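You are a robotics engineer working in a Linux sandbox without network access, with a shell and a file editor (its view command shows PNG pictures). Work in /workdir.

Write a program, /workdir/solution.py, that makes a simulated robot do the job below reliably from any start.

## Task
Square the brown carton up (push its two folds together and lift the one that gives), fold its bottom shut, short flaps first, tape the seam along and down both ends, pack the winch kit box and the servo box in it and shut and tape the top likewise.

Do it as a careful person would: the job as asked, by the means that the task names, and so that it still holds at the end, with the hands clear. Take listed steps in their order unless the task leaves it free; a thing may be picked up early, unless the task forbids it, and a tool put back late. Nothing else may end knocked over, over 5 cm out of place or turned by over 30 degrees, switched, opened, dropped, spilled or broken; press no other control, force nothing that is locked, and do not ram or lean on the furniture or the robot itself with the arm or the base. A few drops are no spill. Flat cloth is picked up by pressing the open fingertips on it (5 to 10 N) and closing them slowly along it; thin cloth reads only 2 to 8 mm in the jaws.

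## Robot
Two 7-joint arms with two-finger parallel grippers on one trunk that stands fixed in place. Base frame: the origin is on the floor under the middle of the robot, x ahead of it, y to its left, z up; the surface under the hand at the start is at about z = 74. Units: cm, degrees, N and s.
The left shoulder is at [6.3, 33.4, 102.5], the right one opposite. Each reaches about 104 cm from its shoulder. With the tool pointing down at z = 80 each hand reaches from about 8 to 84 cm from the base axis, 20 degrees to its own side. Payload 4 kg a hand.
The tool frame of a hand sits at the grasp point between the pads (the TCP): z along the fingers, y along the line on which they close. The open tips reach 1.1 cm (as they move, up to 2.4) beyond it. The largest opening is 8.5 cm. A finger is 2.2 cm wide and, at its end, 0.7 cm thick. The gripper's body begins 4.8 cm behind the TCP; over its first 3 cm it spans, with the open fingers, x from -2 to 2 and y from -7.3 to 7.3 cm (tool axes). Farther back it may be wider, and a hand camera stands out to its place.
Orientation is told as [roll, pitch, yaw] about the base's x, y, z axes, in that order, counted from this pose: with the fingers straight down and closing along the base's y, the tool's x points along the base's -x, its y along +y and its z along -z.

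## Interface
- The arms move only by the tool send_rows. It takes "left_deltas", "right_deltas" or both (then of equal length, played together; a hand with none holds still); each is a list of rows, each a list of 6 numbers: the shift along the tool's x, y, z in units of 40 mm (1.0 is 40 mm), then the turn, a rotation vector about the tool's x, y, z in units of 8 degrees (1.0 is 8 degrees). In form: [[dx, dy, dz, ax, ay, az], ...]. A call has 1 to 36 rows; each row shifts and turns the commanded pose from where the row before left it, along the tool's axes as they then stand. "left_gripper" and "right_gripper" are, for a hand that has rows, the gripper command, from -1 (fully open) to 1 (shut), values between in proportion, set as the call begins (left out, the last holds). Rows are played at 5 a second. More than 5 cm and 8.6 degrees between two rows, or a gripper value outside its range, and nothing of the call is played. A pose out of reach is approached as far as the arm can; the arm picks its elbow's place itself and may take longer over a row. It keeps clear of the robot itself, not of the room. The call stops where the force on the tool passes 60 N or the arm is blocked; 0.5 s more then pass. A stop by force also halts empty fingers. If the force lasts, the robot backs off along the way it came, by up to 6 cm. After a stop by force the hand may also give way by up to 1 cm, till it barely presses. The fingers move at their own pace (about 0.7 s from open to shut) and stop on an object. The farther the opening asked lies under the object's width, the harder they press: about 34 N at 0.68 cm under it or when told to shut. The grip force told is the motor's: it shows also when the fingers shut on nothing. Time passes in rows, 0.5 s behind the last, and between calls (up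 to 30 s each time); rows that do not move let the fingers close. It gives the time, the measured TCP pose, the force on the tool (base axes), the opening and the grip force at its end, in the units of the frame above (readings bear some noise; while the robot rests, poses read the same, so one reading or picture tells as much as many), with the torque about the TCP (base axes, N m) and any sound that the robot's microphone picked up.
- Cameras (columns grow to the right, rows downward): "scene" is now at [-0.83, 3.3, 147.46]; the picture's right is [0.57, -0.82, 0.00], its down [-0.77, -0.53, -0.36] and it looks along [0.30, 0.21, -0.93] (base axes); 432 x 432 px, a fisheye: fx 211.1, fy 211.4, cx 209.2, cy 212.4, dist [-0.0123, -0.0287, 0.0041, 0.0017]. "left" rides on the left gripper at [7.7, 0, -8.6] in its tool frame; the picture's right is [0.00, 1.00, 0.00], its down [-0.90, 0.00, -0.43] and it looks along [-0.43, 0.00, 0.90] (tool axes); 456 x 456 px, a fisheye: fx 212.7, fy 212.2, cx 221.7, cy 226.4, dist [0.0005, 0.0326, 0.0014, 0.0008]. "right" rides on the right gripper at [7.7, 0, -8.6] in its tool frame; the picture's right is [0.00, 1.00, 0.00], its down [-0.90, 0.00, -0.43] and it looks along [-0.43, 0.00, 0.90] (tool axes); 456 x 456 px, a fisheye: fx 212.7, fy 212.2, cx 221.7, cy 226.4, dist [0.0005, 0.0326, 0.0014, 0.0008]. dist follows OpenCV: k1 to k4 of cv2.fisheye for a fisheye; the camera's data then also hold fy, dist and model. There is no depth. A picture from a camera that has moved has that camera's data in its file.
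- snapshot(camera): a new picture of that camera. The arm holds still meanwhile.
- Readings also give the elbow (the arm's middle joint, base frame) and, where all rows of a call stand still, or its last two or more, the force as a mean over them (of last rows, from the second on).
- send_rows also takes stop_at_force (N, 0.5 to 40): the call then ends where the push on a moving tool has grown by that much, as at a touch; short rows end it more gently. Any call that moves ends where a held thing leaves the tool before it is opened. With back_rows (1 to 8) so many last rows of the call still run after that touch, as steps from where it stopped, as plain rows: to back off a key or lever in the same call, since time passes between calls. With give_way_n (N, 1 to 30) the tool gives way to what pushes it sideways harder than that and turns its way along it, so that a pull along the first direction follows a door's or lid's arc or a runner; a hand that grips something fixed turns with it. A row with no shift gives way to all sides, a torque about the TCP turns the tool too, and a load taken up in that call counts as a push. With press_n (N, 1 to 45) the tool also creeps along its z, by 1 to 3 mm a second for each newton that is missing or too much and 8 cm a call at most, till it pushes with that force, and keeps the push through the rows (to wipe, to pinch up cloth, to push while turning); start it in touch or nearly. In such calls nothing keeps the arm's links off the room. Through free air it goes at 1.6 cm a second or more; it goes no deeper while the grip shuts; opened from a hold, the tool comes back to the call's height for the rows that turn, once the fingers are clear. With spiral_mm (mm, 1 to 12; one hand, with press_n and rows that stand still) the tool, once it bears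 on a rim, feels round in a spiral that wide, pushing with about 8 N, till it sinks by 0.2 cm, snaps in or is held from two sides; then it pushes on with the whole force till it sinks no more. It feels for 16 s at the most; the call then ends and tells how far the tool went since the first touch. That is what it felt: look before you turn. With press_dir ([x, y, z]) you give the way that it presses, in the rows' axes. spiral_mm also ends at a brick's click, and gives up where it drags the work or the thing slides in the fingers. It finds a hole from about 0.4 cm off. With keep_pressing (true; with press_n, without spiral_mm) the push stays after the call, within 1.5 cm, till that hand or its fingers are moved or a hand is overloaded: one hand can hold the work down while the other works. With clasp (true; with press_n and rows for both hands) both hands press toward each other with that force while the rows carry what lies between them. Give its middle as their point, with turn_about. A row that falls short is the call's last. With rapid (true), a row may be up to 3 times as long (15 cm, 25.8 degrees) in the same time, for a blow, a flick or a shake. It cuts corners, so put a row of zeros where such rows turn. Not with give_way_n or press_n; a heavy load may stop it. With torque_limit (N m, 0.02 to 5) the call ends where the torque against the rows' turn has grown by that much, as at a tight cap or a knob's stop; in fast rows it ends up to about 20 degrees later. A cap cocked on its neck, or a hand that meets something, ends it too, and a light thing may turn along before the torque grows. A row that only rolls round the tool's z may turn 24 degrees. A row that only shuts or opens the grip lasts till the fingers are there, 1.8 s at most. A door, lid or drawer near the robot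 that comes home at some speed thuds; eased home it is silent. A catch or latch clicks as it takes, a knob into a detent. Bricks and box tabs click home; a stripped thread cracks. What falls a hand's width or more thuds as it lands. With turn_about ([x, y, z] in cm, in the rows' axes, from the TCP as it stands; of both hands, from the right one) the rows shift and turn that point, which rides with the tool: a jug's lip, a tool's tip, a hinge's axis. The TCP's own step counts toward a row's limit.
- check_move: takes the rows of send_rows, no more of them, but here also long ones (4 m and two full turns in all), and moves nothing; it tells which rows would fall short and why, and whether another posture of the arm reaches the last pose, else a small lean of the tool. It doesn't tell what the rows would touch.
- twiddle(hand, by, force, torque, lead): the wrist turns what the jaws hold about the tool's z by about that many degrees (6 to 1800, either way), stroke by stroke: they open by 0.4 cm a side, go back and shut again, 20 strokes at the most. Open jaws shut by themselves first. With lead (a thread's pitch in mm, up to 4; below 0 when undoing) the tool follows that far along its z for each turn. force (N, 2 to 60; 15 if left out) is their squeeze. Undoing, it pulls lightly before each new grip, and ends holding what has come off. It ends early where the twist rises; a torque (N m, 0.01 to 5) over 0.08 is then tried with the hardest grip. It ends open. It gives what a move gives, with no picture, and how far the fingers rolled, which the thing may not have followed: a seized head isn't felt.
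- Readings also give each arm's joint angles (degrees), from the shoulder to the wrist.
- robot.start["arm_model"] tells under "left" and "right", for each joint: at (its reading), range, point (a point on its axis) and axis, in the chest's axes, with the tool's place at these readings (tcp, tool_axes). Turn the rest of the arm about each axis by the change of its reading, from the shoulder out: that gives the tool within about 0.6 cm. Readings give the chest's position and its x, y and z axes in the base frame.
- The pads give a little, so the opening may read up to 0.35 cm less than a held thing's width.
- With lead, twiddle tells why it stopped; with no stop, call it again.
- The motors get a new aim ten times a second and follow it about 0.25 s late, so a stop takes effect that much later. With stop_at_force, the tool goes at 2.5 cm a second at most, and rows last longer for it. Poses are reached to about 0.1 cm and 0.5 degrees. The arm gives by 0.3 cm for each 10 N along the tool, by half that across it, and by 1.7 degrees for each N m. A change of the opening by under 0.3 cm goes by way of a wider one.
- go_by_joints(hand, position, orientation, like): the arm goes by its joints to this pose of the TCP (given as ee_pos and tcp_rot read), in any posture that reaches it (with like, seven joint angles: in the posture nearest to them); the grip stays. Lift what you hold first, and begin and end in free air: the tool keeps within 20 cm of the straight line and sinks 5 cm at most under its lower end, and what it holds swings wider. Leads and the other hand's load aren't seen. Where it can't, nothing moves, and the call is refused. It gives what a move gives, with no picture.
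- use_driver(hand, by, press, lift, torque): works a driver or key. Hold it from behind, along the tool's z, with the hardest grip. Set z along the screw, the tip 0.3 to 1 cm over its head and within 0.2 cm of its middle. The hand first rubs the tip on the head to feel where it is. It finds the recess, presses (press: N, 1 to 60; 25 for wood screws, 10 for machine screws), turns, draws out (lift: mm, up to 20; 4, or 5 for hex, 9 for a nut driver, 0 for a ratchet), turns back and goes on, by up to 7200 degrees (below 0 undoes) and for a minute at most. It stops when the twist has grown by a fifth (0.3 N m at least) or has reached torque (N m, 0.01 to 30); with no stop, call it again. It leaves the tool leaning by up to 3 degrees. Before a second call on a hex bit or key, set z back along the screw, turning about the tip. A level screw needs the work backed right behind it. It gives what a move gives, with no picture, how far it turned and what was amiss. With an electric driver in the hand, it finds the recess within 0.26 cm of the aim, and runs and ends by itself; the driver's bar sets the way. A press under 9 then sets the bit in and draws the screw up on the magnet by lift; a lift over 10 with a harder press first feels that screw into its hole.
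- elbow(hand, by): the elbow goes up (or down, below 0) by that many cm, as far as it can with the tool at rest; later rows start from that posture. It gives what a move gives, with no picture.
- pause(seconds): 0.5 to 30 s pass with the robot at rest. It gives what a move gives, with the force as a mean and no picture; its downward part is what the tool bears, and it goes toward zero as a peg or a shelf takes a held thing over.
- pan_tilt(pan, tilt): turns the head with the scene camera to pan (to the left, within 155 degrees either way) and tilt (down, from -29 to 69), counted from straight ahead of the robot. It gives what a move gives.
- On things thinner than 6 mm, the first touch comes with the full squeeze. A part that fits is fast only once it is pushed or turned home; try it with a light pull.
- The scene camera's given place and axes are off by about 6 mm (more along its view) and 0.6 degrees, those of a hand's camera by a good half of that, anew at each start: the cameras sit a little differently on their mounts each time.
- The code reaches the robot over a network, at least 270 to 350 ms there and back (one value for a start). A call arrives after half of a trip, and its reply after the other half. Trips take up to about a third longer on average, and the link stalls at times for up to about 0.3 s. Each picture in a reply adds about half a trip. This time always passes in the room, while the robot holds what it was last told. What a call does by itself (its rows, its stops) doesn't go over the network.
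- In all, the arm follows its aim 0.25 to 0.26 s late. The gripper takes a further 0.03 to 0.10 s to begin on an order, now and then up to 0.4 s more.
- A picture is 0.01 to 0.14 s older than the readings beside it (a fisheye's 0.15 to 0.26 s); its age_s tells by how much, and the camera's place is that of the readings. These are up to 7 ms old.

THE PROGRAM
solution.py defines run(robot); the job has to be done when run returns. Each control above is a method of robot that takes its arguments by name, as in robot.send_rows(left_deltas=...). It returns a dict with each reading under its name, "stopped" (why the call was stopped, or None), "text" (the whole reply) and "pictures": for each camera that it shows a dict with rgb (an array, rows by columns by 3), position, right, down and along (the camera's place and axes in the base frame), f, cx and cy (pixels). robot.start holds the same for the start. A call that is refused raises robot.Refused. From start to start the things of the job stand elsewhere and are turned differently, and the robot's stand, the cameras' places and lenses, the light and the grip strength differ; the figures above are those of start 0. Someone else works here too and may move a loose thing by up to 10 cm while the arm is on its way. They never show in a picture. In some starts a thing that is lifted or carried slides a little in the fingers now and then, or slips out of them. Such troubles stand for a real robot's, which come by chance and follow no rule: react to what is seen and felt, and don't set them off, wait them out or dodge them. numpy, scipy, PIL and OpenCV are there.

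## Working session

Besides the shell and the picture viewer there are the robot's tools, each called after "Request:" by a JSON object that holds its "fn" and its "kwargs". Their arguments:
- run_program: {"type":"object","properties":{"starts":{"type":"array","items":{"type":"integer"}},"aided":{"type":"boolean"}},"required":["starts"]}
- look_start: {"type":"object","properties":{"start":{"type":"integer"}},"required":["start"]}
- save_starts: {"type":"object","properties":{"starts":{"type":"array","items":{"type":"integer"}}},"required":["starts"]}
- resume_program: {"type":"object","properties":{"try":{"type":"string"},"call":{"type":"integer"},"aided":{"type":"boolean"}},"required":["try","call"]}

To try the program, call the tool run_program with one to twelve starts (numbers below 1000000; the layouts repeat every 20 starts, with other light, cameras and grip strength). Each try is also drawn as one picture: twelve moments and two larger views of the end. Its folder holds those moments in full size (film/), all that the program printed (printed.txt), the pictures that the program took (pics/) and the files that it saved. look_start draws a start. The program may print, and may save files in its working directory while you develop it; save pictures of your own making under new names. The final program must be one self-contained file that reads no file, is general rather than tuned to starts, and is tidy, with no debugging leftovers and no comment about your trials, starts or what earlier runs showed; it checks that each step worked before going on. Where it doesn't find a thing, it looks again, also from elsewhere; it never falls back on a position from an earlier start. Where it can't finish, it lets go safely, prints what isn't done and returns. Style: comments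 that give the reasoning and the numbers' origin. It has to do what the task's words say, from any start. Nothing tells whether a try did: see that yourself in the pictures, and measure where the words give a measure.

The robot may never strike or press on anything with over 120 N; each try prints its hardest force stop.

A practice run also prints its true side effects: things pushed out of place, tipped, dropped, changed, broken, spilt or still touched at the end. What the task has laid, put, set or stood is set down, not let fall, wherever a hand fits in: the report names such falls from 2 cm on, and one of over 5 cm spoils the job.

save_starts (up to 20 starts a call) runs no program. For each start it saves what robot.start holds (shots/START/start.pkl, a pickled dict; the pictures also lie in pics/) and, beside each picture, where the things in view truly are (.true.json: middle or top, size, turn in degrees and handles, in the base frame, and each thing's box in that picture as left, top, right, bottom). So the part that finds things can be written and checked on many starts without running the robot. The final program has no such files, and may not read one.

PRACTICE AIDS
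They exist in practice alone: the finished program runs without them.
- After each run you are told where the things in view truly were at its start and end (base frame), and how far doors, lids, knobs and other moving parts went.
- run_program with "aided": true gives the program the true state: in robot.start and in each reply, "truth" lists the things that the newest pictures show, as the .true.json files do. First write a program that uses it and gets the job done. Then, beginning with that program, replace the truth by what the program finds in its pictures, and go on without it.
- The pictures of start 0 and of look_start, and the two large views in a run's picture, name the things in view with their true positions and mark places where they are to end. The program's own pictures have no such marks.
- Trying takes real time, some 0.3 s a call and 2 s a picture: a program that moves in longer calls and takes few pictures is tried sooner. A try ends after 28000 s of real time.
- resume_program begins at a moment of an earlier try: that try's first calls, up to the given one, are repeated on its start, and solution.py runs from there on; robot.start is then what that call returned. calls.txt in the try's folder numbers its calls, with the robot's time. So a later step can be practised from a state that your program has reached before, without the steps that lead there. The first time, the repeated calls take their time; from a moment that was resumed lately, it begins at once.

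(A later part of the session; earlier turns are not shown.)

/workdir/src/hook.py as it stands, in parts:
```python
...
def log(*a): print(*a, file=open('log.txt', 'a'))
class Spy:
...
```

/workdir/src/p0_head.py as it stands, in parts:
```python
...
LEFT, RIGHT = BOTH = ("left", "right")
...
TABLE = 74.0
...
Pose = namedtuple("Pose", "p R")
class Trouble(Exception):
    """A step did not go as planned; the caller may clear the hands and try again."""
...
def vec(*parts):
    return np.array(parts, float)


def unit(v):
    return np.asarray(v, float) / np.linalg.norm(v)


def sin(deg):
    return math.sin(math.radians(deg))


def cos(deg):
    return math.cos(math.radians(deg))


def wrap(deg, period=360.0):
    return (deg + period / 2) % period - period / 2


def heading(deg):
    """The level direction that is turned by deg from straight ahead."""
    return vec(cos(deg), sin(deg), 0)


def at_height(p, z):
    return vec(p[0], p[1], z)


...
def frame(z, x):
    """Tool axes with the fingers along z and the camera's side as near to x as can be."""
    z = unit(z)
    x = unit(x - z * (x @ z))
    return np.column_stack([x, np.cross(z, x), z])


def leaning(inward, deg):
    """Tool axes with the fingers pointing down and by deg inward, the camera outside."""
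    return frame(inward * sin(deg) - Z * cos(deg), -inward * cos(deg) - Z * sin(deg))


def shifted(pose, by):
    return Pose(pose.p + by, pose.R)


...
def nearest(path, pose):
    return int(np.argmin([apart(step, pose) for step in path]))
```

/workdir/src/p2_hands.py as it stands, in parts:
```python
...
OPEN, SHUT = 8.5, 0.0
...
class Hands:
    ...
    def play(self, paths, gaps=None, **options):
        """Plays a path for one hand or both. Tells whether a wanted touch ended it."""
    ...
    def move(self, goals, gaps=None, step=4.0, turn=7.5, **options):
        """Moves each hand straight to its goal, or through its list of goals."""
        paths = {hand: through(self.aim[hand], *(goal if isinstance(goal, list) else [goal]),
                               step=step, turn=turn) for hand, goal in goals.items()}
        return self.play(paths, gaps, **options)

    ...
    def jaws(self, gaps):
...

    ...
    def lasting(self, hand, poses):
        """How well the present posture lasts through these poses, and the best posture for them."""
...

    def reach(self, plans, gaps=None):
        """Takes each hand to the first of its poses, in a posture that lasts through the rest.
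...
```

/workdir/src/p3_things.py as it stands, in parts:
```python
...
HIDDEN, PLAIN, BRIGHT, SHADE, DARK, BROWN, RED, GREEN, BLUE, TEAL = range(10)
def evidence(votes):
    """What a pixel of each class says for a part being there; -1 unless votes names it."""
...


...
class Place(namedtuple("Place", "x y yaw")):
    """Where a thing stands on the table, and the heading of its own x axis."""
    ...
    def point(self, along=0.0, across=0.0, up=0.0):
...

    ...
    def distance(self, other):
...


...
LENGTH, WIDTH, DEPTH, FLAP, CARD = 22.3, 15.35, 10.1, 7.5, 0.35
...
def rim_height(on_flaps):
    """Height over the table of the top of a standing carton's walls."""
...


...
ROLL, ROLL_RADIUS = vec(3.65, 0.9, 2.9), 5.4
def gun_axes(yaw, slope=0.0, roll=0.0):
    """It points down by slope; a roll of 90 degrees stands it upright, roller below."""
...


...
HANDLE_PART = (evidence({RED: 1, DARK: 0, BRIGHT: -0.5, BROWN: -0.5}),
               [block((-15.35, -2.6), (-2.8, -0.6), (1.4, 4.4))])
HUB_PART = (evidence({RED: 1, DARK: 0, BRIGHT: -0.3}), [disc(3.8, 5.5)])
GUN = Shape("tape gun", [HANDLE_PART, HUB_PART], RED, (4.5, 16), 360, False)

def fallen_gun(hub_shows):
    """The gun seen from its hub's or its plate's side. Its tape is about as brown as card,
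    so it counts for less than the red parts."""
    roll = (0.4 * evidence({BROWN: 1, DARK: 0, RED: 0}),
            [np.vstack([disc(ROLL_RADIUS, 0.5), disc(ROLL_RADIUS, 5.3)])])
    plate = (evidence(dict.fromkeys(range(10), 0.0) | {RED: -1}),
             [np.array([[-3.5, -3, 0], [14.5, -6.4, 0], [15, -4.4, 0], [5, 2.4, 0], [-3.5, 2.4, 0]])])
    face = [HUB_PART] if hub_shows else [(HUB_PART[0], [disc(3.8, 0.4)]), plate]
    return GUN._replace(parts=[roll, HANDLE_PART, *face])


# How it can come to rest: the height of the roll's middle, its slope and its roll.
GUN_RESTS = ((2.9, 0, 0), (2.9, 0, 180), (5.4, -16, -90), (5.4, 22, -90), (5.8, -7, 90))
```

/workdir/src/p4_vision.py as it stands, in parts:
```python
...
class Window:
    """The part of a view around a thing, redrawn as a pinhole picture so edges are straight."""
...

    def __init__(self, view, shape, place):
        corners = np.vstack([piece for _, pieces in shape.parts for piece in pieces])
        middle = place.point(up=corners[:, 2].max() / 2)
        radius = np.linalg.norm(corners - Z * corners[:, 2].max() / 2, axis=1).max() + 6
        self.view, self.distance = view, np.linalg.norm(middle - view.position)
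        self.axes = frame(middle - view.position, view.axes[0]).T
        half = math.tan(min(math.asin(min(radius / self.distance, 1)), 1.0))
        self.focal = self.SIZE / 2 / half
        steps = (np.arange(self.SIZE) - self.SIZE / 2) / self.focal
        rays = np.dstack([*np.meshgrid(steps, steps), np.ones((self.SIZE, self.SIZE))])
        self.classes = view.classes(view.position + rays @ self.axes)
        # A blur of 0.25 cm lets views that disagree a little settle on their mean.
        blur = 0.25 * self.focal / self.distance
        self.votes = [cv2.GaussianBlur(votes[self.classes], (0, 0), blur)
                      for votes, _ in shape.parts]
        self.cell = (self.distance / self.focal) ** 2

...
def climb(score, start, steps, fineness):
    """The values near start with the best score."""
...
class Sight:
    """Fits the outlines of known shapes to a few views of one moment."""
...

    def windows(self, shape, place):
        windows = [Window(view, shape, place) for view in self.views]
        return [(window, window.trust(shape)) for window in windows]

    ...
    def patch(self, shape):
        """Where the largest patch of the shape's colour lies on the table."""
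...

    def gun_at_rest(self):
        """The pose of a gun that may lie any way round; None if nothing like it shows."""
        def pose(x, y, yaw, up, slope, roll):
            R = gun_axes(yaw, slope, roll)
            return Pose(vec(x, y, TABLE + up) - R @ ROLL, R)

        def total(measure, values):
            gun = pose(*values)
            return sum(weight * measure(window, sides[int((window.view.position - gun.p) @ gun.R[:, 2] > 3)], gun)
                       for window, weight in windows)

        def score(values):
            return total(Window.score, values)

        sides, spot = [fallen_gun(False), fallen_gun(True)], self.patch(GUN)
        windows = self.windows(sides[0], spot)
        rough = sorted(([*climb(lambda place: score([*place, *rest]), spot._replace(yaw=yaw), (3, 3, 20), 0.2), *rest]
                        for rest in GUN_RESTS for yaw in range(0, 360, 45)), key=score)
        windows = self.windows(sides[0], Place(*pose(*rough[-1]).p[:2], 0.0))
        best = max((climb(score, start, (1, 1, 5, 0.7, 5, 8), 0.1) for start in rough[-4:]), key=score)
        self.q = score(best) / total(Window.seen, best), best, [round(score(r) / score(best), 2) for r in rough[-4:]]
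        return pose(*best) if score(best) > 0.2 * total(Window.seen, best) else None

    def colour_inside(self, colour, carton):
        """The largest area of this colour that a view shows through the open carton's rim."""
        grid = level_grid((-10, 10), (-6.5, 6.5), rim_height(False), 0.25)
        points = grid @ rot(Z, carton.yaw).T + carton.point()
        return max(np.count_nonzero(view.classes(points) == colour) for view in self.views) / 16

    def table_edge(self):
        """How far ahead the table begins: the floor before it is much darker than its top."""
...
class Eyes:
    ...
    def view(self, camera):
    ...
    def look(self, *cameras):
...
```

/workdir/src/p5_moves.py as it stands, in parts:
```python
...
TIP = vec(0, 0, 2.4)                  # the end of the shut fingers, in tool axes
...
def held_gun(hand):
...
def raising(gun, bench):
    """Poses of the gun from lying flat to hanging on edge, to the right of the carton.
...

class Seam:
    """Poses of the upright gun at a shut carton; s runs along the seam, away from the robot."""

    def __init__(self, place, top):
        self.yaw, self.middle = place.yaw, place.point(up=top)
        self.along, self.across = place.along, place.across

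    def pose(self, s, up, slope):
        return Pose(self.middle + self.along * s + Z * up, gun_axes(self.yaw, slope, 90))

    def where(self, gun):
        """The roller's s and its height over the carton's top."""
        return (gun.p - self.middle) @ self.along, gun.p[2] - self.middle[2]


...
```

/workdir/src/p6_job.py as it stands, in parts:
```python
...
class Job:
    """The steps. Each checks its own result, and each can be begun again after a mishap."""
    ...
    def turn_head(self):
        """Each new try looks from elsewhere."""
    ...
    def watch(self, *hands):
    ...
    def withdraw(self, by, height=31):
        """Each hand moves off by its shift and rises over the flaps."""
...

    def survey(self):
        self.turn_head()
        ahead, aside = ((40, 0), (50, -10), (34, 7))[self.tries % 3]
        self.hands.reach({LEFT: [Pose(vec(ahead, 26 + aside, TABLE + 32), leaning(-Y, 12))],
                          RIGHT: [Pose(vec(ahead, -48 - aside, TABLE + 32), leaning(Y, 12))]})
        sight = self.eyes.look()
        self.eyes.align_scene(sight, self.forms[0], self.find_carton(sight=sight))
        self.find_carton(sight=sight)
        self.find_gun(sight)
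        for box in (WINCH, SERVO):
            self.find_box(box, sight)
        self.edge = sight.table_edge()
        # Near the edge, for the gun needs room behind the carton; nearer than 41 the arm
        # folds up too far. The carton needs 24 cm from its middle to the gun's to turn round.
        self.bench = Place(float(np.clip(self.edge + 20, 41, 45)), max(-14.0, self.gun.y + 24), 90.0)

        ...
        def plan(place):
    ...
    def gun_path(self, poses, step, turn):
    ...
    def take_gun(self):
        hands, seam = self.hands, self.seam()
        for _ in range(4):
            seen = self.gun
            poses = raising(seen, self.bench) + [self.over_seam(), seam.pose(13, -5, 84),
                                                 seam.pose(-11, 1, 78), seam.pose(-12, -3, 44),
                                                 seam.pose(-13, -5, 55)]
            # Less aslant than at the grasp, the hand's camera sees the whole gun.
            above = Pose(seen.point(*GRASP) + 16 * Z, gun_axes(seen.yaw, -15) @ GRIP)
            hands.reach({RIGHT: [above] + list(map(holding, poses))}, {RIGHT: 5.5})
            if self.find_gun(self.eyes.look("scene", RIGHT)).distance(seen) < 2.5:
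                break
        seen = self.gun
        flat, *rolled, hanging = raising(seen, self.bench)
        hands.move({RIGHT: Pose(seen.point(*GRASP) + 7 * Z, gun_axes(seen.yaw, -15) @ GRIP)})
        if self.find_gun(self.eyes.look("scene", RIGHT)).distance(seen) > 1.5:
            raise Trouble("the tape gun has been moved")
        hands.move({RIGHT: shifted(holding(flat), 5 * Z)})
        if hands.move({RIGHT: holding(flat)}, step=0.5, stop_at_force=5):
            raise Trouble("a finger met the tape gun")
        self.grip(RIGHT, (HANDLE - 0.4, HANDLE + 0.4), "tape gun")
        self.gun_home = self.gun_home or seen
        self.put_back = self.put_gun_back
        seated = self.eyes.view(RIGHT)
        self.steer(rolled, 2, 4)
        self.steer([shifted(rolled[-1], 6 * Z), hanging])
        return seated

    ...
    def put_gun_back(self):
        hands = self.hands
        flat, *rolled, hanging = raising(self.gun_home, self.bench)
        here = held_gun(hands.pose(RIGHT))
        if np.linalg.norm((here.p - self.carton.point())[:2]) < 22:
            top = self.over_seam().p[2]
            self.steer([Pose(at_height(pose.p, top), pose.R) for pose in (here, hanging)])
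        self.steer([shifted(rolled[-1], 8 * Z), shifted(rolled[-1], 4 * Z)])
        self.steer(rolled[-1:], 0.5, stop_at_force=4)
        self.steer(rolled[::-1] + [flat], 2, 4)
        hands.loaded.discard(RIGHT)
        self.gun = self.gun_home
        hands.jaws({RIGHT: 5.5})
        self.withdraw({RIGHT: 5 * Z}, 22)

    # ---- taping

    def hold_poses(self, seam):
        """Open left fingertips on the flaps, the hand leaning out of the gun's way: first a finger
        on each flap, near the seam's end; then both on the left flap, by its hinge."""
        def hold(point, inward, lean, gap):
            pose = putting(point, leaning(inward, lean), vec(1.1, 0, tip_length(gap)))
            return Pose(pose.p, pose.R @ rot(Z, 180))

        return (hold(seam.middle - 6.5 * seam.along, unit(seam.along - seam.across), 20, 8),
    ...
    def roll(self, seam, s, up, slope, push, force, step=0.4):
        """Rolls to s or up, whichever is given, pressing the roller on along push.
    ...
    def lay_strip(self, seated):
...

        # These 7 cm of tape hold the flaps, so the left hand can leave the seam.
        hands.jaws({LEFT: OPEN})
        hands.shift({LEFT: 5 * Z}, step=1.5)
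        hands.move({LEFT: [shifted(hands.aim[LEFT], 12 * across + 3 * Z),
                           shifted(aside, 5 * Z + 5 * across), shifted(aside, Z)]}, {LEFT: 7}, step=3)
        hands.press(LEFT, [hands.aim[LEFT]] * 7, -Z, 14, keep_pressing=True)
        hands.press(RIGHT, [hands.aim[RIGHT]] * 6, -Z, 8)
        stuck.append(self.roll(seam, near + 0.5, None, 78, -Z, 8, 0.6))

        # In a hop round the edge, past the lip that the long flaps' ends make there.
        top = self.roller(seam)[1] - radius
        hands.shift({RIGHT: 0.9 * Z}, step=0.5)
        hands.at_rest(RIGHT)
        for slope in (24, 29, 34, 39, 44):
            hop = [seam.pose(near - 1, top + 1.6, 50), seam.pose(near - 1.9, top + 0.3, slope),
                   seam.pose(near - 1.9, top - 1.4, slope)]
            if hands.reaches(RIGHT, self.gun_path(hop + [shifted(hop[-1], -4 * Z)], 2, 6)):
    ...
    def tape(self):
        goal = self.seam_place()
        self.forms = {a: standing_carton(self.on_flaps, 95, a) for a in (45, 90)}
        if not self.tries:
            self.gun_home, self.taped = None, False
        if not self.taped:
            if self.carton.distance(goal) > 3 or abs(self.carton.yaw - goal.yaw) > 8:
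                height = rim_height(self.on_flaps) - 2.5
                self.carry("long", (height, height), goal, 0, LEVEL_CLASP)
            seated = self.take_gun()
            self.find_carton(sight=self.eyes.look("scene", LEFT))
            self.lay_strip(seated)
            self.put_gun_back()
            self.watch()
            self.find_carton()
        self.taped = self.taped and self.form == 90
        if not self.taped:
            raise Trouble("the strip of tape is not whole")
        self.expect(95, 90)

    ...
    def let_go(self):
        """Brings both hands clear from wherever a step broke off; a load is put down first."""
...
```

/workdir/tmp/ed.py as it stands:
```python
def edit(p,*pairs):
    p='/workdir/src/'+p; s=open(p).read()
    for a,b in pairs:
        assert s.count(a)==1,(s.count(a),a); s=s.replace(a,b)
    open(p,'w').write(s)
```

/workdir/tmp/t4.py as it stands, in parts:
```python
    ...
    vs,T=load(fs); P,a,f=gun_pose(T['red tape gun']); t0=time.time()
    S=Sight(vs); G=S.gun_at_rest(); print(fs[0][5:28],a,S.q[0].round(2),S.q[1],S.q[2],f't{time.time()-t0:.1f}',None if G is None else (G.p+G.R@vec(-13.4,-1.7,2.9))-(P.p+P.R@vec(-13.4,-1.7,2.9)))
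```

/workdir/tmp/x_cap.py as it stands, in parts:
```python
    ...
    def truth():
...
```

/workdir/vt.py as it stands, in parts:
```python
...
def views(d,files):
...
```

View /workdir/tmp/a.png

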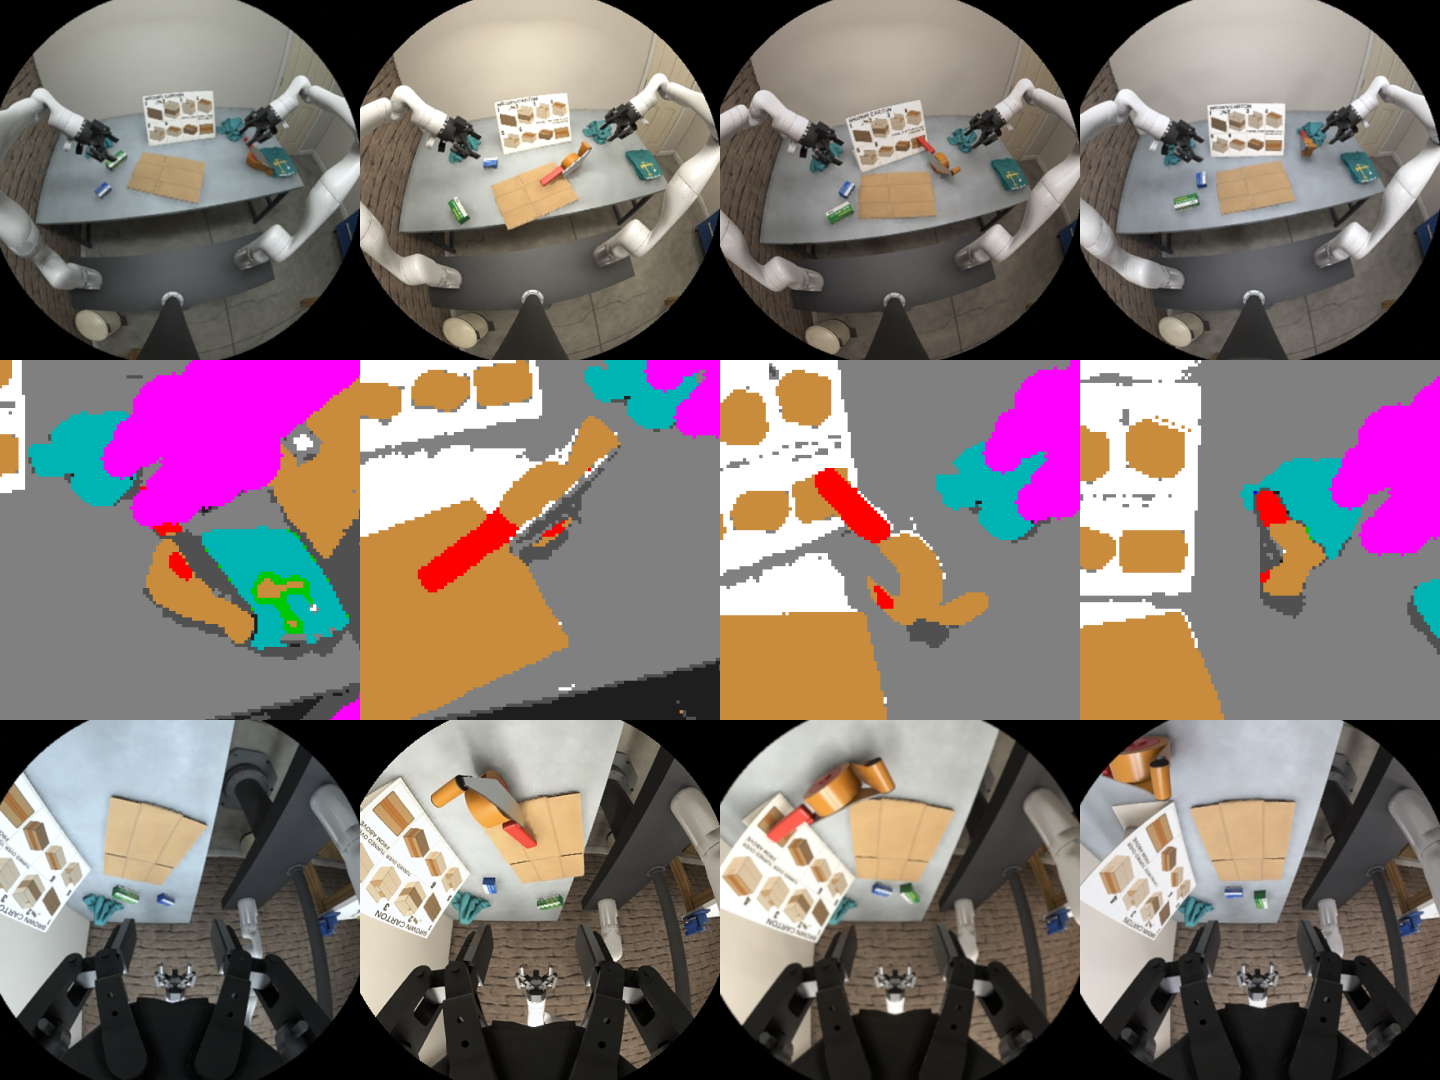

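```bash
cd /workdir && python3 - <<'E'
import sys,re; sys.path.insert(0,'tmp')
from ed import edit
edit('p3_things.py',
("""    roll = (0.4 * evidence({BROWN: 1, DARK: 0, RED: 0}),
""","""    roll = (0.5 * evidence({BROWN: 0.4, DARK: 0, RED: -0.5}),
"""),
("""# How it can come to rest: the height of the roll's middle, its slope and its roll.
GUN_RESTS = ((2.9, 0, 0), (2.9, 0, 180), (5.4, -16, -90), (5.4, 22, -90), (5.8, -7, 90))
""","""# How it can come to rest: the height of its handle's middle, its slope and its roll.
HANDLE_MIDDLE = vec(-9.0, -1.7, 2.9)
GUN_RESTS = ((2.9, 0, 0), (2.9, 0, 180), (4.2, -17, -90), (12.8, 23, -90), (2.4, -7, 90))
"""),
("""RED, (4.5, 16), 360, False)""","""RED, (4.5, 16), 360, False)"""),
("    return GUN._replace(parts=[roll, HANDLE_PART, *face])","    return GUN._replace(parts=[roll, HANDLE_PART, *face], patch=(5, 8))"))
s=open('src/p4_vision.py').read()
a=s.index("    def gun_at_rest"); b=s.index("    def colour_inside")
s=s[:a]+'''    def gun_at_rest(self):
        """The pose of a gun that may lie any way round."""
        def pose(x, y, yaw, up, slope, roll):
            R = gun_axes(yaw, slope, roll)
            return Pose(vec(x, y, TABLE + up) - R @ HANDLE_MIDDLE, R)

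        def score(values, measure=Window.score):
            gun, total = pose(*values), 0.0
            for window, weight in windows:
                hub_shows = (window.view.position - gun.p) @ gun.R[:, 2] > ROLL[2]
                total += weight * measure(window, sides[hub_shows], gun)
            return total

        def settled(rest, yaw, part):
            """From a start with this part of the gun at the red patch."""
            x, y, _ = spot.point() + gun_axes(yaw, *rest[1:]) @ (HANDLE_MIDDLE - part)
            return [*climb(lambda place: score([*place, *rest]), (x, y, yaw), (4, 4, 20), 0.25), *rest]

        sides = {shows: fallen_gun(shows) for shows in (False, True)}
        spot = self.patch(sides[False])
        windows = self.windows(sides[False], spot, 16)
        rough = sorted(itertools.starmap(settled, itertools.product(
            GUN_RESTS, range(0, 360, 45), (HANDLE_MIDDLE, ROLL))), key=score)
        best = max((climb(score, start, (1, 1, 5, 1, 5, 8), 0.1) for start in rough[-8:]), key=score)
        self.q = score(best) / score(best, Window.seen), best  #DEV
        if score(best) < 0.15 * score(best, Window.seen):
            raise Trouble("the tape gun is not seen")
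        return pose(*best)

'''+s[b:]
open('src/p4_vision.py','w').write(s)
edit('p4_vision.py',
("def __init__(self, view, shape, place):","def __init__(self, view, shape, place, margin):"),
("axis=1).max() + 6\n","axis=1).max() + margin\n"),
("""    def windows(self, shape, place):
        windows = [Window(view, shape, place) for view in self.views]""","""    def windows(self, shape, place, margin=6):
        windows = [Window(view, shape, place, margin) for view in self.views]"""))
edit('p5_moves.py',
("""class Seam:
""",'''TAIL, TAIL_TO_HEAD = vec(-13.4, -1.7, 2.9), 28.7
SHOULDER = vec(6.3, -33.4, 102.5)


def from_above(point, camera_side):
    """The right hand pointing down at a point; far out it leans, to reach."""
    out = (point - SHOULDER) * [1, 1, 0]
    lean = np.interp(np.linalg.norm(out), [50, 80], [0, 35])
    return Pose(point, frame(unit(out) * sin(lean) - Z * cos(lean), camera_side))


def tail_arc(tail, yaw):
    """The tail's way up from where it lies till the gun stands on its head."""
    first = math.degrees(math.asin(np.clip((tail[2] - TABLE) / TAIL_TO_HEAD, 0.1, 0.9)))
    arc = [TAIL_TO_HEAD * (Z * sin(a) - heading(yaw) * cos(a)) for a in np.linspace(first, 90, 15)]
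    return [tail + point - arc[0] for point in arc]


class Seam:
'''))
edit('p0_head.py',
("def at_height(p, z):",'''def heading_of(way):
    return math.degrees(math.atan2(way[1], way[0]))


def at_height(p, z):'''))
edit('p6_job.py',
("""    def survey(self):
        self.turn_head()
        ahead, aside = ((40, 0), (50, -10), (34, 7))[self.tries % 3]
        self.hands.reach({LEFT: [Pose(vec(ahead, 26 + aside, TABLE + 32), leaning(-Y, 12))],
                          RIGHT: [Pose(vec(ahead, -48 - aside, TABLE + 32), leaning(Y, 12))]})
        sight = self.eyes.look()
""","""    def overview(self):
        \"\"\"The whole table, seen from the head and from a hand high over each end.\"\"\"
        self.turn_head()
        ahead, aside = ((40, 0), (50, -10), (34, 7))[self.tries % 3]
        self.hands.reach({LEFT: [Pose(vec(ahead, 26 + aside, TABLE + 32), leaning(-Y, 12))],
                          RIGHT: [Pose(vec(ahead, -48 - aside, TABLE + 32), leaning(Y, 12))]})
        return self.eyes.look()

    def survey(self):
        sight = self.overview()
"""),
("""    # ---- taping
""",'''    # ---- a dropped tape gun

    def reach_either_way(self, plan, gap):
        """Goes to the start of plan(1) or plan(-1), whichever suits the right arm better."""
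        poses = max(plan(1), plan(-1), key=lambda poses: self.hands.lasting(RIGHT, poses)[0])
        self.hands.reach({RIGHT: poses}, {RIGHT: gap})
        return poses

    def find_fallen_gun(self):
        sight = self.overview()
        spot = sight.patch(fallen_gun(True))
        for aside in (-9, 9):
            over = spot.point(-4, aside, 32)
            self.hands.reach({RIGHT: [from_above(over, -X)]})
            sight.views.append(self.eyes.view(RIGHT))
        return sight.gun_at_rest()

    def swing_gun_home(self, gun, inverted):
        """Held lightly by its tail, the gun swings between the pads. So it can be stood on its
        head, carried hanging and laid down with either of two opposite sides up."""
        hands, home, yaw = self.hands, self.gun_home, heading_of(gun.R[:, 0])
        turn = wrap(home.yaw - yaw + 180 * inverted)
        tail = gun.p + gun.R @ TAIL
        # A leaning hand's lower fingertip has to stay clear of the table.
        tail[2] = max(tail[2], TABLE + 2.7 + 2.5 * np.hypot(*from_above(tail, X).R[:2, 2]))
        up, down = tail_arc(tail, yaw), tail_arc(home.point(*TAIL) + 0.5 * Z, home.yaw)[::-1]
        way = np.linspace(up[-1], down[0], 12)
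        over_carton = np.linalg.norm((way - self.carton.point())[:, :2], axis=1).min() < 20
        way = way + Z * (rim_height(self.on_flaps) + FLAP if over_carton else 7)
        points = [tail + 14 * Z, *up, *way, *down]
        turns = np.r_[np.zeros(1 + len(up)), np.linspace(0, turn, len(way)), np.full(len(down), turn)]
        _, grasp, *onward = self.reach_either_way(lambda sign: [
            from_above(point, sign * heading(yaw + by)) for point, by in zip(points, turns)], 5.5)
        hands.move({RIGHT: shifted(grasp, 5 * Z)})
        if hands.move({RIGHT: grasp}, step=0.5, stop_at_force=5):
            raise Trouble("a finger met the tape gun")
        # 7 N carries its 4.4 N but cannot keep it from swinging. Its handle is 2.2 by 3 cm.
        for gap in np.arange(2.65 if abs(gun.R[2, 2]) < 0.7 else 1.85, 1.3, -0.1):
            hands.jaws({RIGHT: gap})
            if hands.reading["right_grip_force"] > 6.5:
                break
        else:
            raise Trouble("the tape gun is not in the fingers")

        def lay_down():
            hands.move({RIGHT: onward[nearest(onward, hands.pose(RIGHT)):]}, step=2.5, turn=6)
            hands.loaded.discard(RIGHT)
            hands.jaws({RIGHT: 5.5})
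            self.withdraw({RIGHT: 5 * Z}, 22)

        hands.loaded.add(RIGHT)
        self.put_back = lay_down
        lay_down()

    def topple_gun(self, gun):
        """A light push at the top of its roll lays a gun that stands on edge onto its plate."""
        way = -heading(heading_of(gun.R[:, 2]))
        top = gun.p + gun.R @ ROLL + (3 + TIP[2]) * Z
        _, start, end = self.reach_either_way(lambda sign: [
            from_above(top + by, sign * way) for by in (14 * Z - 6 * way, -6 * way, 2.5 * way)], SHUT)
        self.hands.move({RIGHT: start}, step=2)
        self.hands.move({RIGHT: end}, step=0.5, stop_at_force=8)
        self.withdraw({RIGHT: -way}, 22)

    def fetch_gun(self):
        """Sees to it that the gun lies on its plate, about where it was first found."""
        for _ in range(5):
            gun = self.find_fallen_gun()
            place, on_edge = Place(*gun.p[:2], heading_of(gun.R[:, 0])), abs(gun.R[2, 2]) < 0.7
            at_home = (place.distance(self.gun_home) < 12
                       and abs(wrap(place.yaw - self.gun_home.yaw)) < 30)
            if at_home and gun.R[2, 2] > 0.95:
                self.gun = place
                return
            if at_home and on_edge:
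                self.topple_gun(gun)
            else:
                self.swing_gun_home(gun, gun.R[2, 1 if on_edge else 2] < 0)
        raise Trouble("the tape gun does not lie in its place")

    # ---- taping
'''),
("""        if not self.tries:
            self.gun_home, self.taped = None, False
        if not self.taped:
""","""        if not self.tries:
            self.taped = False
        elif self.gun_home:
            self.fetch_gun()
            self.watch()
        if not self.taped:
"""),
("""        stuck.append(self.roll(seam, near + 0.5, None, 78, -Z, 8, 0.6))
""","""        # In three stretches, for a call tells of four sounds at most.
        stuck += [self.roll(seam, s, None, slope, -Z, 8, 0.6)
                  for s, slope in np.linspace((far - 6.8, 82), (near + 0.5, 78), 4)[1:]]
"""),
("        self.gun_home = self.gun_home or seen\n","        self.gun_home = self.gun_home or seen\n"),
("""        flat, *rolled, hanging = raising(self.gun_home, self.bench)""","""        flat, *rolled, hanging = raising(self.gun_home, self.bench)"""))
E
cat > tmp/x_drop2.py <<'E'
def gun_pose(t):
    c=np.array(t['centre']); h=np.array(t['handles'][0])
    def R(v): return gun_axes(*v)
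    def cost(v):
        r=R(v); return np.sum((r@vec(-9.3,-1.7,0)-(h-c))**2)+((math.degrees(math.acos(np.clip(r[2,2],-1,1)))-t['tilt'])/6)**2+(wrap(v[0]-t['yaw'])/6*math.hypot(r[0,0],r[1,0]))**2
    b=min((minimize(cost,[t['yaw'],0,ro],method='Nelder-Mead') for ro in (0,90,180,-90)),key=lambda m:m.fun)
    return Pose(c-R(b.x)@vec(0,0,2.9),R(b.x)),b.x,b.fun
def run(robot):
    r = Spy(robot); r.verbose = False
    job = Job(r); H = job.hands
    job.survey(); job.carton = job.bench._replace(yaw=6)
    rng = np.random.default_rng(int(abs(job.gun.x * 1000)))
    f0 = Sight.gun_at_rest; cnt = [0]
    def spy(s):
        P, a, f = gun_pose(r.truth['red tape gun']); cnt[0] += 1; r.tag = f'f{cnt[0]}'
        try: G = f0(s)
        finally: log('  TRUE', r.truth['red tape gun']['centre'], a, 'EST', round(s.q[0], 2), s.q[1], 't', r.last['time_s'])
        log('  tail err', G.p + G.R @ TAIL - P.p - P.R @ TAIL)
        return G
    Sight.gun_at_rest = spy
    for m in ('topple_gun', 'swing_gun_home'):
        def wr(f, m=m):
            def g(*a): log('  ', m, a[1:]); r.verbose = True; f(*a); r.verbose = False
            return g
        setattr(job, m, wr(getattr(job, m)))
    for k in range(2):
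        r.tag = 'x'
        steer = job.steer; calls = []
        def fake(poses, *a, **kw):
            calls.append(poses)
            if len(calls) == 1: return steer(poses, *a, **kw)
        job.steer = fake
        try: job.take_gun()
        except Trouble as e: log('TROUBLE take', e); return
        job.steer = steer
        path = job.gun_path(calls[1], 3.0, 6.0)
        n = int(rng.integers(1, len(path) + 1))
        H.play({RIGHT: path[:n]})
        z = held_gun(H.pose(RIGHT)).p[2] - TABLE
        H.loaded.clear(); H.jaws({RIGHT: 6}); job.withdraw({RIGHT: -4 * H.pose(RIGHT).R[:, 2]})
        log(k, f'DROP row {n}/{len(path)} roller z {z:.0f}', 'home', job.gun_home); cnt[0] += 1; r.tag = f'f{cnt[0]}'
        for job.tries in range(3):
            try:
                if job.tries: job.let_go()
                job.fetch_gun(); log('  FETCHED'); break
            except Trouble as e: log('TROUBLE', e); r.verbose = False
        else: return
        job.tries = 0
E
./bd.sh tmp/x_drop2.py; sed -i 's/S.q\[2\],//' tmp/t4.py; sed -i 's/S=Sight(vs); G=S.gun_at_rest();/S=Sight(vs); G=rest(S);/; s/^ims=\[\]/def rest(S):\n    try: return S.gun_at_rest()\n    except Trouble: return None/' tmp/t4.py; python3 tmp/t4.py 2>&1 | grep -v Warn
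```

```text
checked
066_start0/v020_d0_scen [-178.85   -3.23  177.64] 0.25 [ 69.13 -61.97 184.05   1.56  -3.3  178.85] t12.8 [ 0.   -0.53 -0.57]
066_start12/v023_d0_sce [-66.98 -17.   -90.  ] 0.25 [ 48.79 -19.36 292.51   4.33 -16.29 -87.84] t10.3 [ 0.38 -0.31  0.19]
066_start34/v022_d0_sce [-157.51   23.77   89.91] 0.33 [ 67.22 -29.27 203.12   8.6    3.77 -88.11] t10.6 [ 0.3   0.6  -1.46]
066_start17/v023_d0_rig [-157.67   87.97  195.98] 0.17 [ 36.84 -29.78 -30.69   2.23   4.79  -2.22] t9.5 [-38.16  16.07 -26.41]
066_start17/v053_d1_sce [165.12 -19.42 -89.98] 0.09 [ 77.33 -46.34 164.69   3.42 -21.09 -88.48] t13.5 None
064_start15/v004_s00_sc [4.71 0.   0.  ] 0.51 [ 37.31 -68.22   3.5    2.4    2.39  -0.67] t10.8 [ 0.54 -0.09 -0.32]
064_start26/v005_s00_sc [-0.05 -0.   -0.  ] 0.56 [ 38.64 -55.03 360.19   2.8    0.86   0.66] t8.3 [ 0.24 -0.26 -0.04]
064_start34/v005_s00_sc [ 9.99 -0.    0.  ] 0.53 [ 38.78 -48.45  11.11   2.8    0.91   0.47] t9.6 [ 0.46  0.2  -0.03]
064_start4/v005_s00_sce [-0.05 -0.   -0.  ] 0.55 [ 31.33 -53.51   0.76   2.45   2.55   0.47] t9.3 [-0.16 -0.38 -0.25]
064_start26/v547_s15_sc [-105.91   -0.      0.  ] 0.61 [ 65.05 -12.19 255.     2.86   0.86   1.69] t11.1 [-0.05 -0.09  0.03]
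```

Request:
{"fn": "run_program", "kwargs": {"starts": [0,12,34,17], "aided": true}}

```text
start 0: the program ran to its end; ended at 215 s after 60 calls; force stops 0; side effects: none; picture: runs/067_start0/film.png
truly, at the start (base frame, cm): brown carton middle [58.1, 0.0, 74.2], turned -113.0 degrees; winch kit box middle [68.1, 20.4, 76.2], turned -49.0 degrees; brown carton inside top [54.0, 1.8, 81.8], turned -113.0 degrees; servo box middle [49.6, 26.9, 75.8], turned -49.0 degrees; brown carton back bottom flap middle [44.1, -10.3, 75.1], turned to 0.0 degrees (shut 90.0, open 0.0); brown carton back wall middle [52.3, -13.8, 75.1], turned to 178.0 degrees (shut 90.0, open 0.0); brown carton front bottom flap middle [49.9, 3.5, 74.2], turned to 0.0 degrees (shut 90.0, open 0.0); brown carton back top flap middle [60.4, -17.2, 75.1], turned to 0.0 degrees (shut 90.0, open 0.0); brown carton left bottom flap middle [51.7, 6.6, 74.8], turned to 0.0 degrees (shut 90.0, open 0.0); brown carton left wall middle [59.5, 3.3, 74.8], turned to 2.0 degrees (shut 90.0, open 0.0); brown carton front top flap middle [66.3, -3.4, 74.2], turned to 0.0 degrees (shut 90.0, open 0.0); brown carton left top flap middle [67.3, 0.0, 74.8], turned to 0.0 degrees (shut 90.0, open 0.0); teal club t-shirt middle [85.1, 33.1, 77.8]; red tape gun middle [54.3, -36.1, 76.9], turned -14.0 degrees
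truly, at the end (base frame, cm): winch kit box middle [68.1, 20.4, 76.2], turned -49.0 degrees; brown carton inside top [53.8, 1.7, 82.2], turned -113.0 degrees; servo box middle [49.6, 26.9, 75.8], turned -49.0 degrees; red tape gun middle [68.6, -31.1, 77.1], turned 126.0 degrees; brown carton back top flap middle [60.3, -17.1, 74.9], turned to 0.8 degrees (shut 90.0, open 0.0); brown carton back wall middle [52.2, -13.6, 75.0], turned to 178.0 degrees (shut 90.0, open 0.0); carton leaflet middle [88.8, -19.4, 87.3], turned -86.0 degrees; brown carton front top flap middle [66.2, -3.3, 74.6], turned to 0.2 degrees (shut 90.0, open 0.0); brown carton left top flap middle [67.2, 0.1, 75.4], turned to 0.1 degrees (shut 90.0, open 0.0); brown carton back bottom flap middle [44.0, -10.1, 74.9], turned to 0.1 degrees (shut 90.0, open 0.0); brown carton left wall middle [59.4, 3.4, 75.3], turned to 2.0 degrees (shut 90.0, open 0.0); brown carton front bottom flap middle [49.9, 3.7, 74.6], turned to 0.1 degrees (shut 90.0, open 0.0); brown carton left bottom flap middle [51.6, 6.7, 75.3], turned to 0.0 degrees (shut 90.0, open 0.0)
truly, parts that move: brown carton back bottom flap turns from 90 (shut) to 0 (open) degrees: 0 at the start, 0 to 0.1 on the way, 0.1 at the end; brown carton back wall turns from 90 (shut) to 0 (open) degrees: 178 at the start, 178 to 178 on the way, 178 at the end; brown carton front bottom flap turns from 90 (shut) to 0 (open) degrees: 0 at the start, 0 to 0.1 on the way, 0.1 at the end; brown carton back top flap turns from 90 (shut) to 0 (open) degrees: 0 at the start, 0 to 0.8 on the way, 0.8 at the end; brown carton left bottom flap turns from 90 (shut) to 0 (open) degrees: 0 at the start, 0 to 0 on the way, 0 at the end; brown carton left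 wall turns from 90 (shut) to 0 (open) degrees: 2 at the start, 2 to 2 on the way, 2 at the end; brown carton front top flap turns from 90 (shut) to 0 (open) degrees: 0 at the start, 0 to 0.2 on the way, 0.2 at the end; brown carton left top flap turns from 90 (shut) to 0 (open) degrees: 0 at the start, 0 to 0.1 on the way, 0.1 at the end

start 12: the program ran to its end; ended at 292 s after 91 calls; force stops 0; side effects: tape gun on the floor; club tee1 was pushed out of place; picture: runs/067_start12/film.png
truly, at the start (base frame, cm): brown carton middle [45.1, -6.7, 74.2], turned -95.0 degrees; winch kit box middle [37.9, 28.0, 76.2], turned 30.0 degrees; brown carton inside top [40.6, -6.3, 81.8], turned -95.0 degrees; servo box middle [63.9, 11.1, 75.8], turned 85.0 degrees; brown carton back top flap middle [52.7, -22.4, 75.1], turned to 0.0 degrees (shut 90.0, open 0.0); brown carton back wall middle [43.8, -21.6, 75.1], turned to 178.0 degrees (shut 90.0, open 0.0); brown carton front top flap middle [53.9, -7.4, 74.2], turned to 0.0 degrees (shut 90.0, open 0.0); brown carton left top flap middle [53.8, -3.9, 74.8], turned to 0.0 degrees (shut 90.0, open 0.0); brown carton back bottom flap middle [35.0, -20.9, 75.1], turned to 0.0 degrees (shut 90.0, open 0.0); brown carton left wall middle [45.4, -3.2, 74.8], turned to 2.0 degrees (shut 90.0, open 0.0); brown carton front bottom flap middle [36.2, -6.0, 74.2], turned to 0.0 degrees (shut 90.0, open 0.0); brown carton left bottom flap middle [36.9, -2.5, 74.8], turned to 0.0 degrees (shut 90.0, open 0.0); carton leaflet middle [82.1, -16.5, 87.3], turned -84.0 degrees; red tape gun middle [48.0, -48.9, 76.9], turned 14.0 degrees; teal club t-shirt middle [80.1, 28.1, 77.8]
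truly, at the end (base frame, cm): winch kit box middle [37.9, 28.0, 76.2], turned 30.0 degrees; brown carton inside top [40.1, -6.1, 81.8], turned -91.0 degrees; servo box middle [63.9, 11.1, 75.8], turned 85.0 degrees
truly, parts that move: brown carton back top flap turns from 90 (shut) to 0 (open) degrees: 0 at the start, 0 to 0 on the way, 0 at the end; brown carton back wall turns from 90 (shut) to 0 (open) degrees: 178 at the start, 178 to 178 on the way, 178 at the end; brown carton front top flap turns from 90 (shut) to 0 (open) degrees: 0 at the start, 0 to 0 on the way, 0 at the end; brown carton left top flap turns from 90 (shut) to 0 (open) degrees: 0 at the start, 0 to 0 on the way, 0 at the end; brown carton back bottom flap turns from 90 (shut) to 0 (open) degrees: 0 at the start, 0 to 0 on the way, 0 at the end; brown carton left wall turns from 90 (shut) to 0 (open) degrees: 2 at the start, 2 to 2 on the way, 2 at the end; brown carton front bottom flap turns from 90 (shut) to 0 (open) degrees: 0 at the start, 0 to 0 on the way, 0 at the end; brown carton left bottom flap turns from 90 (shut) to 0 (open) degrees: 0 at the start, 0 to 0 on the way, 0 at the end

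start 34: the program ran to its end; ended at 227 s after 73 calls; force stops 0; side effects: tape gun on the floor; picture: runs/067_start34/film.png
truly, at the start (base frame, cm): brown carton middle [43.9, -7.2, 74.2], turned -89.0 degrees; winch kit box middle [36.8, 18.1, 76.2], turned 114.0 degrees; brown carton inside top [39.4, -7.2, 81.8], turned -89.0 degrees; servo box middle [49.4, 14.4, 75.8], turned -34.0 degrees; brown carton back wall middle [44.1, -22.2, 75.1], turned to 178.0 degrees (shut 90.0, open 0.0); brown carton back bottom flap middle [35.2, -22.3, 75.1], turned to 0.0 degrees (shut 90.0, open 0.0); brown carton back top flap middle [53.0, -22.0, 75.1], turned to 0.0 degrees (shut 90.0, open 0.0); brown carton left wall middle [43.8, -3.7, 74.8], turned to 2.0 degrees (shut 90.0, open 0.0); brown carton front bottom flap middle [35.0, -7.3, 74.2], turned to 0.0 degrees (shut 90.0, open 0.0); brown carton left bottom flap middle [35.4, -3.8, 74.8], turned to 0.0 degrees (shut 90.0, open 0.0); brown carton front top flap middle [52.8, -7.0, 74.2], turned to 0.0 degrees (shut 90.0, open 0.0); brown carton left top flap middle [52.3, -3.5, 74.8], turned to 0.0 degrees (shut 90.0, open 0.0); carton leaflet middle [70.9, -12.9, 87.3], turned -84.0 degrees; teal club t-shirt middle [75.1, 28.1, 77.8]; red tape gun middle [46.9, -45.5, 76.9], turned 10.0 degrees
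truly, at the end (base frame, cm): winch kit box middle [36.8, 18.1, 76.2], turned 114.0 degrees; brown carton inside top [38.6, -0.6, 81.9], turned -89.0 degrees; servo box middle [49.3, 15.0, 75.8], turned -31.0 degrees; brown carton left bottom flap middle [34.5, 2.9, 74.8], turned to 0.4 degrees (shut 90.0, open 0.0); folded club t-shirt middle [44.0, -81.3, 77.1], turned -89.0 degrees; brown carton left wall middle [43.0, 3.0, 74.8], turned to 2.0 degrees (shut 90.0, open 0.0)
truly, parts that move: brown carton back wall turns from 90 (shut) to 0 (open) degrees: 178 at the start, 178 to 178 on the way, 178 at the end; brown carton back bottom flap turns from 90 (shut) to 0 (open) degrees: 0 at the start, 0 to 0.2 on the way, 0.2 at the end; brown carton back top flap turns from 90 (shut) to 0 (open) degrees: 0 at the start, 0 to 0.3 on the way, 0.3 at the end; brown carton left wall turns from 90 (shut) to 0 (open) degrees: 2 at the start, 2 to 2 on the way, 2 at the end; brown carton front bottom flap turns from 90 (shut) to 0 (open) degrees: 0 at the start, 0 to 0 on the way, -0 at the end; brown carton left bottom flap turns from 90 (shut) to 0 (open) degrees: 0 at the start, 0 to 0.4 on the way, 0.4 at the end; brown carton front top flap turns from 90 (shut) to 0 (open) degrees: 0 at the start, 0 to 0 on the way, 0 at the end; brown carton left top flap turns from 90 (shut) to 0 (open) degrees: 0 at the start, 0 to 0.4 on the way, 0.4 at the end

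start 17: the program ran to its end; ended at 216 s after 74 calls; force stops 0; side effects: tape gun on the floor; club tee1 was pushed out of place; picture: runs/067_start17/film.png
truly, at the start (base frame, cm): brown carton middle [47.3, -1.3, 74.2], turned -87.0 degrees; winch kit box middle [42.7, 25.1, 76.2], turned -82.0 degrees; brown carton inside top [42.8, -1.6, 81.8], turned -87.0 degrees; servo box middle [55.1, 17.3, 75.8], turned 2.0 degrees; brown carton back wall middle [48.2, -16.3, 75.1], turned to 178.0 degrees (shut 90.0, open 0.0); brown carton back bottom flap middle [39.3, -16.8, 75.1], turned to 0.0 degrees (shut 90.0, open 0.0); brown carton back top flap middle [57.1, -15.7, 75.1], turned to 0.0 degrees (shut 90.0, open 0.0); brown carton front bottom flap middle [38.4, -1.9, 74.2], turned to 0.0 degrees (shut 90.0, open 0.0); brown carton left wall middle [47.1, 2.2, 74.8], turned to 2.0 degrees (shut 90.0, open 0.0); brown carton left bottom flap middle [38.6, 1.7, 74.8], turned to 0.0 degrees (shut 90.0, open 0.0); brown carton front top flap middle [56.1, -0.8, 74.2], turned to 0.0 degrees (shut 90.0, open 0.0); brown carton left top flap middle [55.5, 2.7, 74.8], turned to 0.0 degrees (shut 90.0, open 0.0); carton leaflet middle [77.7, -10.1, 87.3], turned -99.0 degrees; teal club t-shirt middle [80.1, 33.1, 77.8]; red tape gun middle [53.7, -43.4, 76.9], turned 4.0 degrees
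truly, at the end (base frame, cm): brown carton middle [47.3, -1.3, 74.2], turned -87.0 degrees; winch kit box middle [42.7, 25.1, 76.2], turned -82.0 degrees; brown carton inside top [42.8, -1.6, 81.8], turned -87.0 degrees; servo box middle [55.1, 17.3, 75.8], turned 2.0 degrees; brown carton left bottom flap middle [38.6, 1.7, 74.8], turned to 0.0 degrees (shut 90.0, open 0.0)
truly, parts that move: brown carton back wall turns from 90 (shut) to 0 (open) degrees: 178 at the start, 178 to 178 on the way, 178 at the end; brown carton back bottom flap turns from 90 (shut) to 0 (open) degrees: 0 at the start, 0 to 0 on the way, 0 at the end; brown carton back top flap turns from 90 (shut) to 0 (open) degrees: 0 at the start, 0 to 0 on the way, 0 at the end; brown carton front bottom flap turns from 90 (shut) to 0 (open) degrees: 0 at the start, 0 to 0 on the way, 0 at the end; brown carton left wall turns from 90 (shut) to 0 (open) degrees: 2 at the start, 2 to 2 on the way, 2 at the end; brown carton left bottom flap turns from 90 (shut) to 0 (open) degrees: 0 at the start, 0 to 0 on the way, 0 at the end; brown carton front top flap turns from 90 (shut) to 0 (open) degrees: 0 at the start, 0 to 0 on the way, 0 at the end; brown carton left top flap turns from 90 (shut) to 0 (open) degrees: 0 at the start, 0 to 0 on the way, 0 at the end
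```

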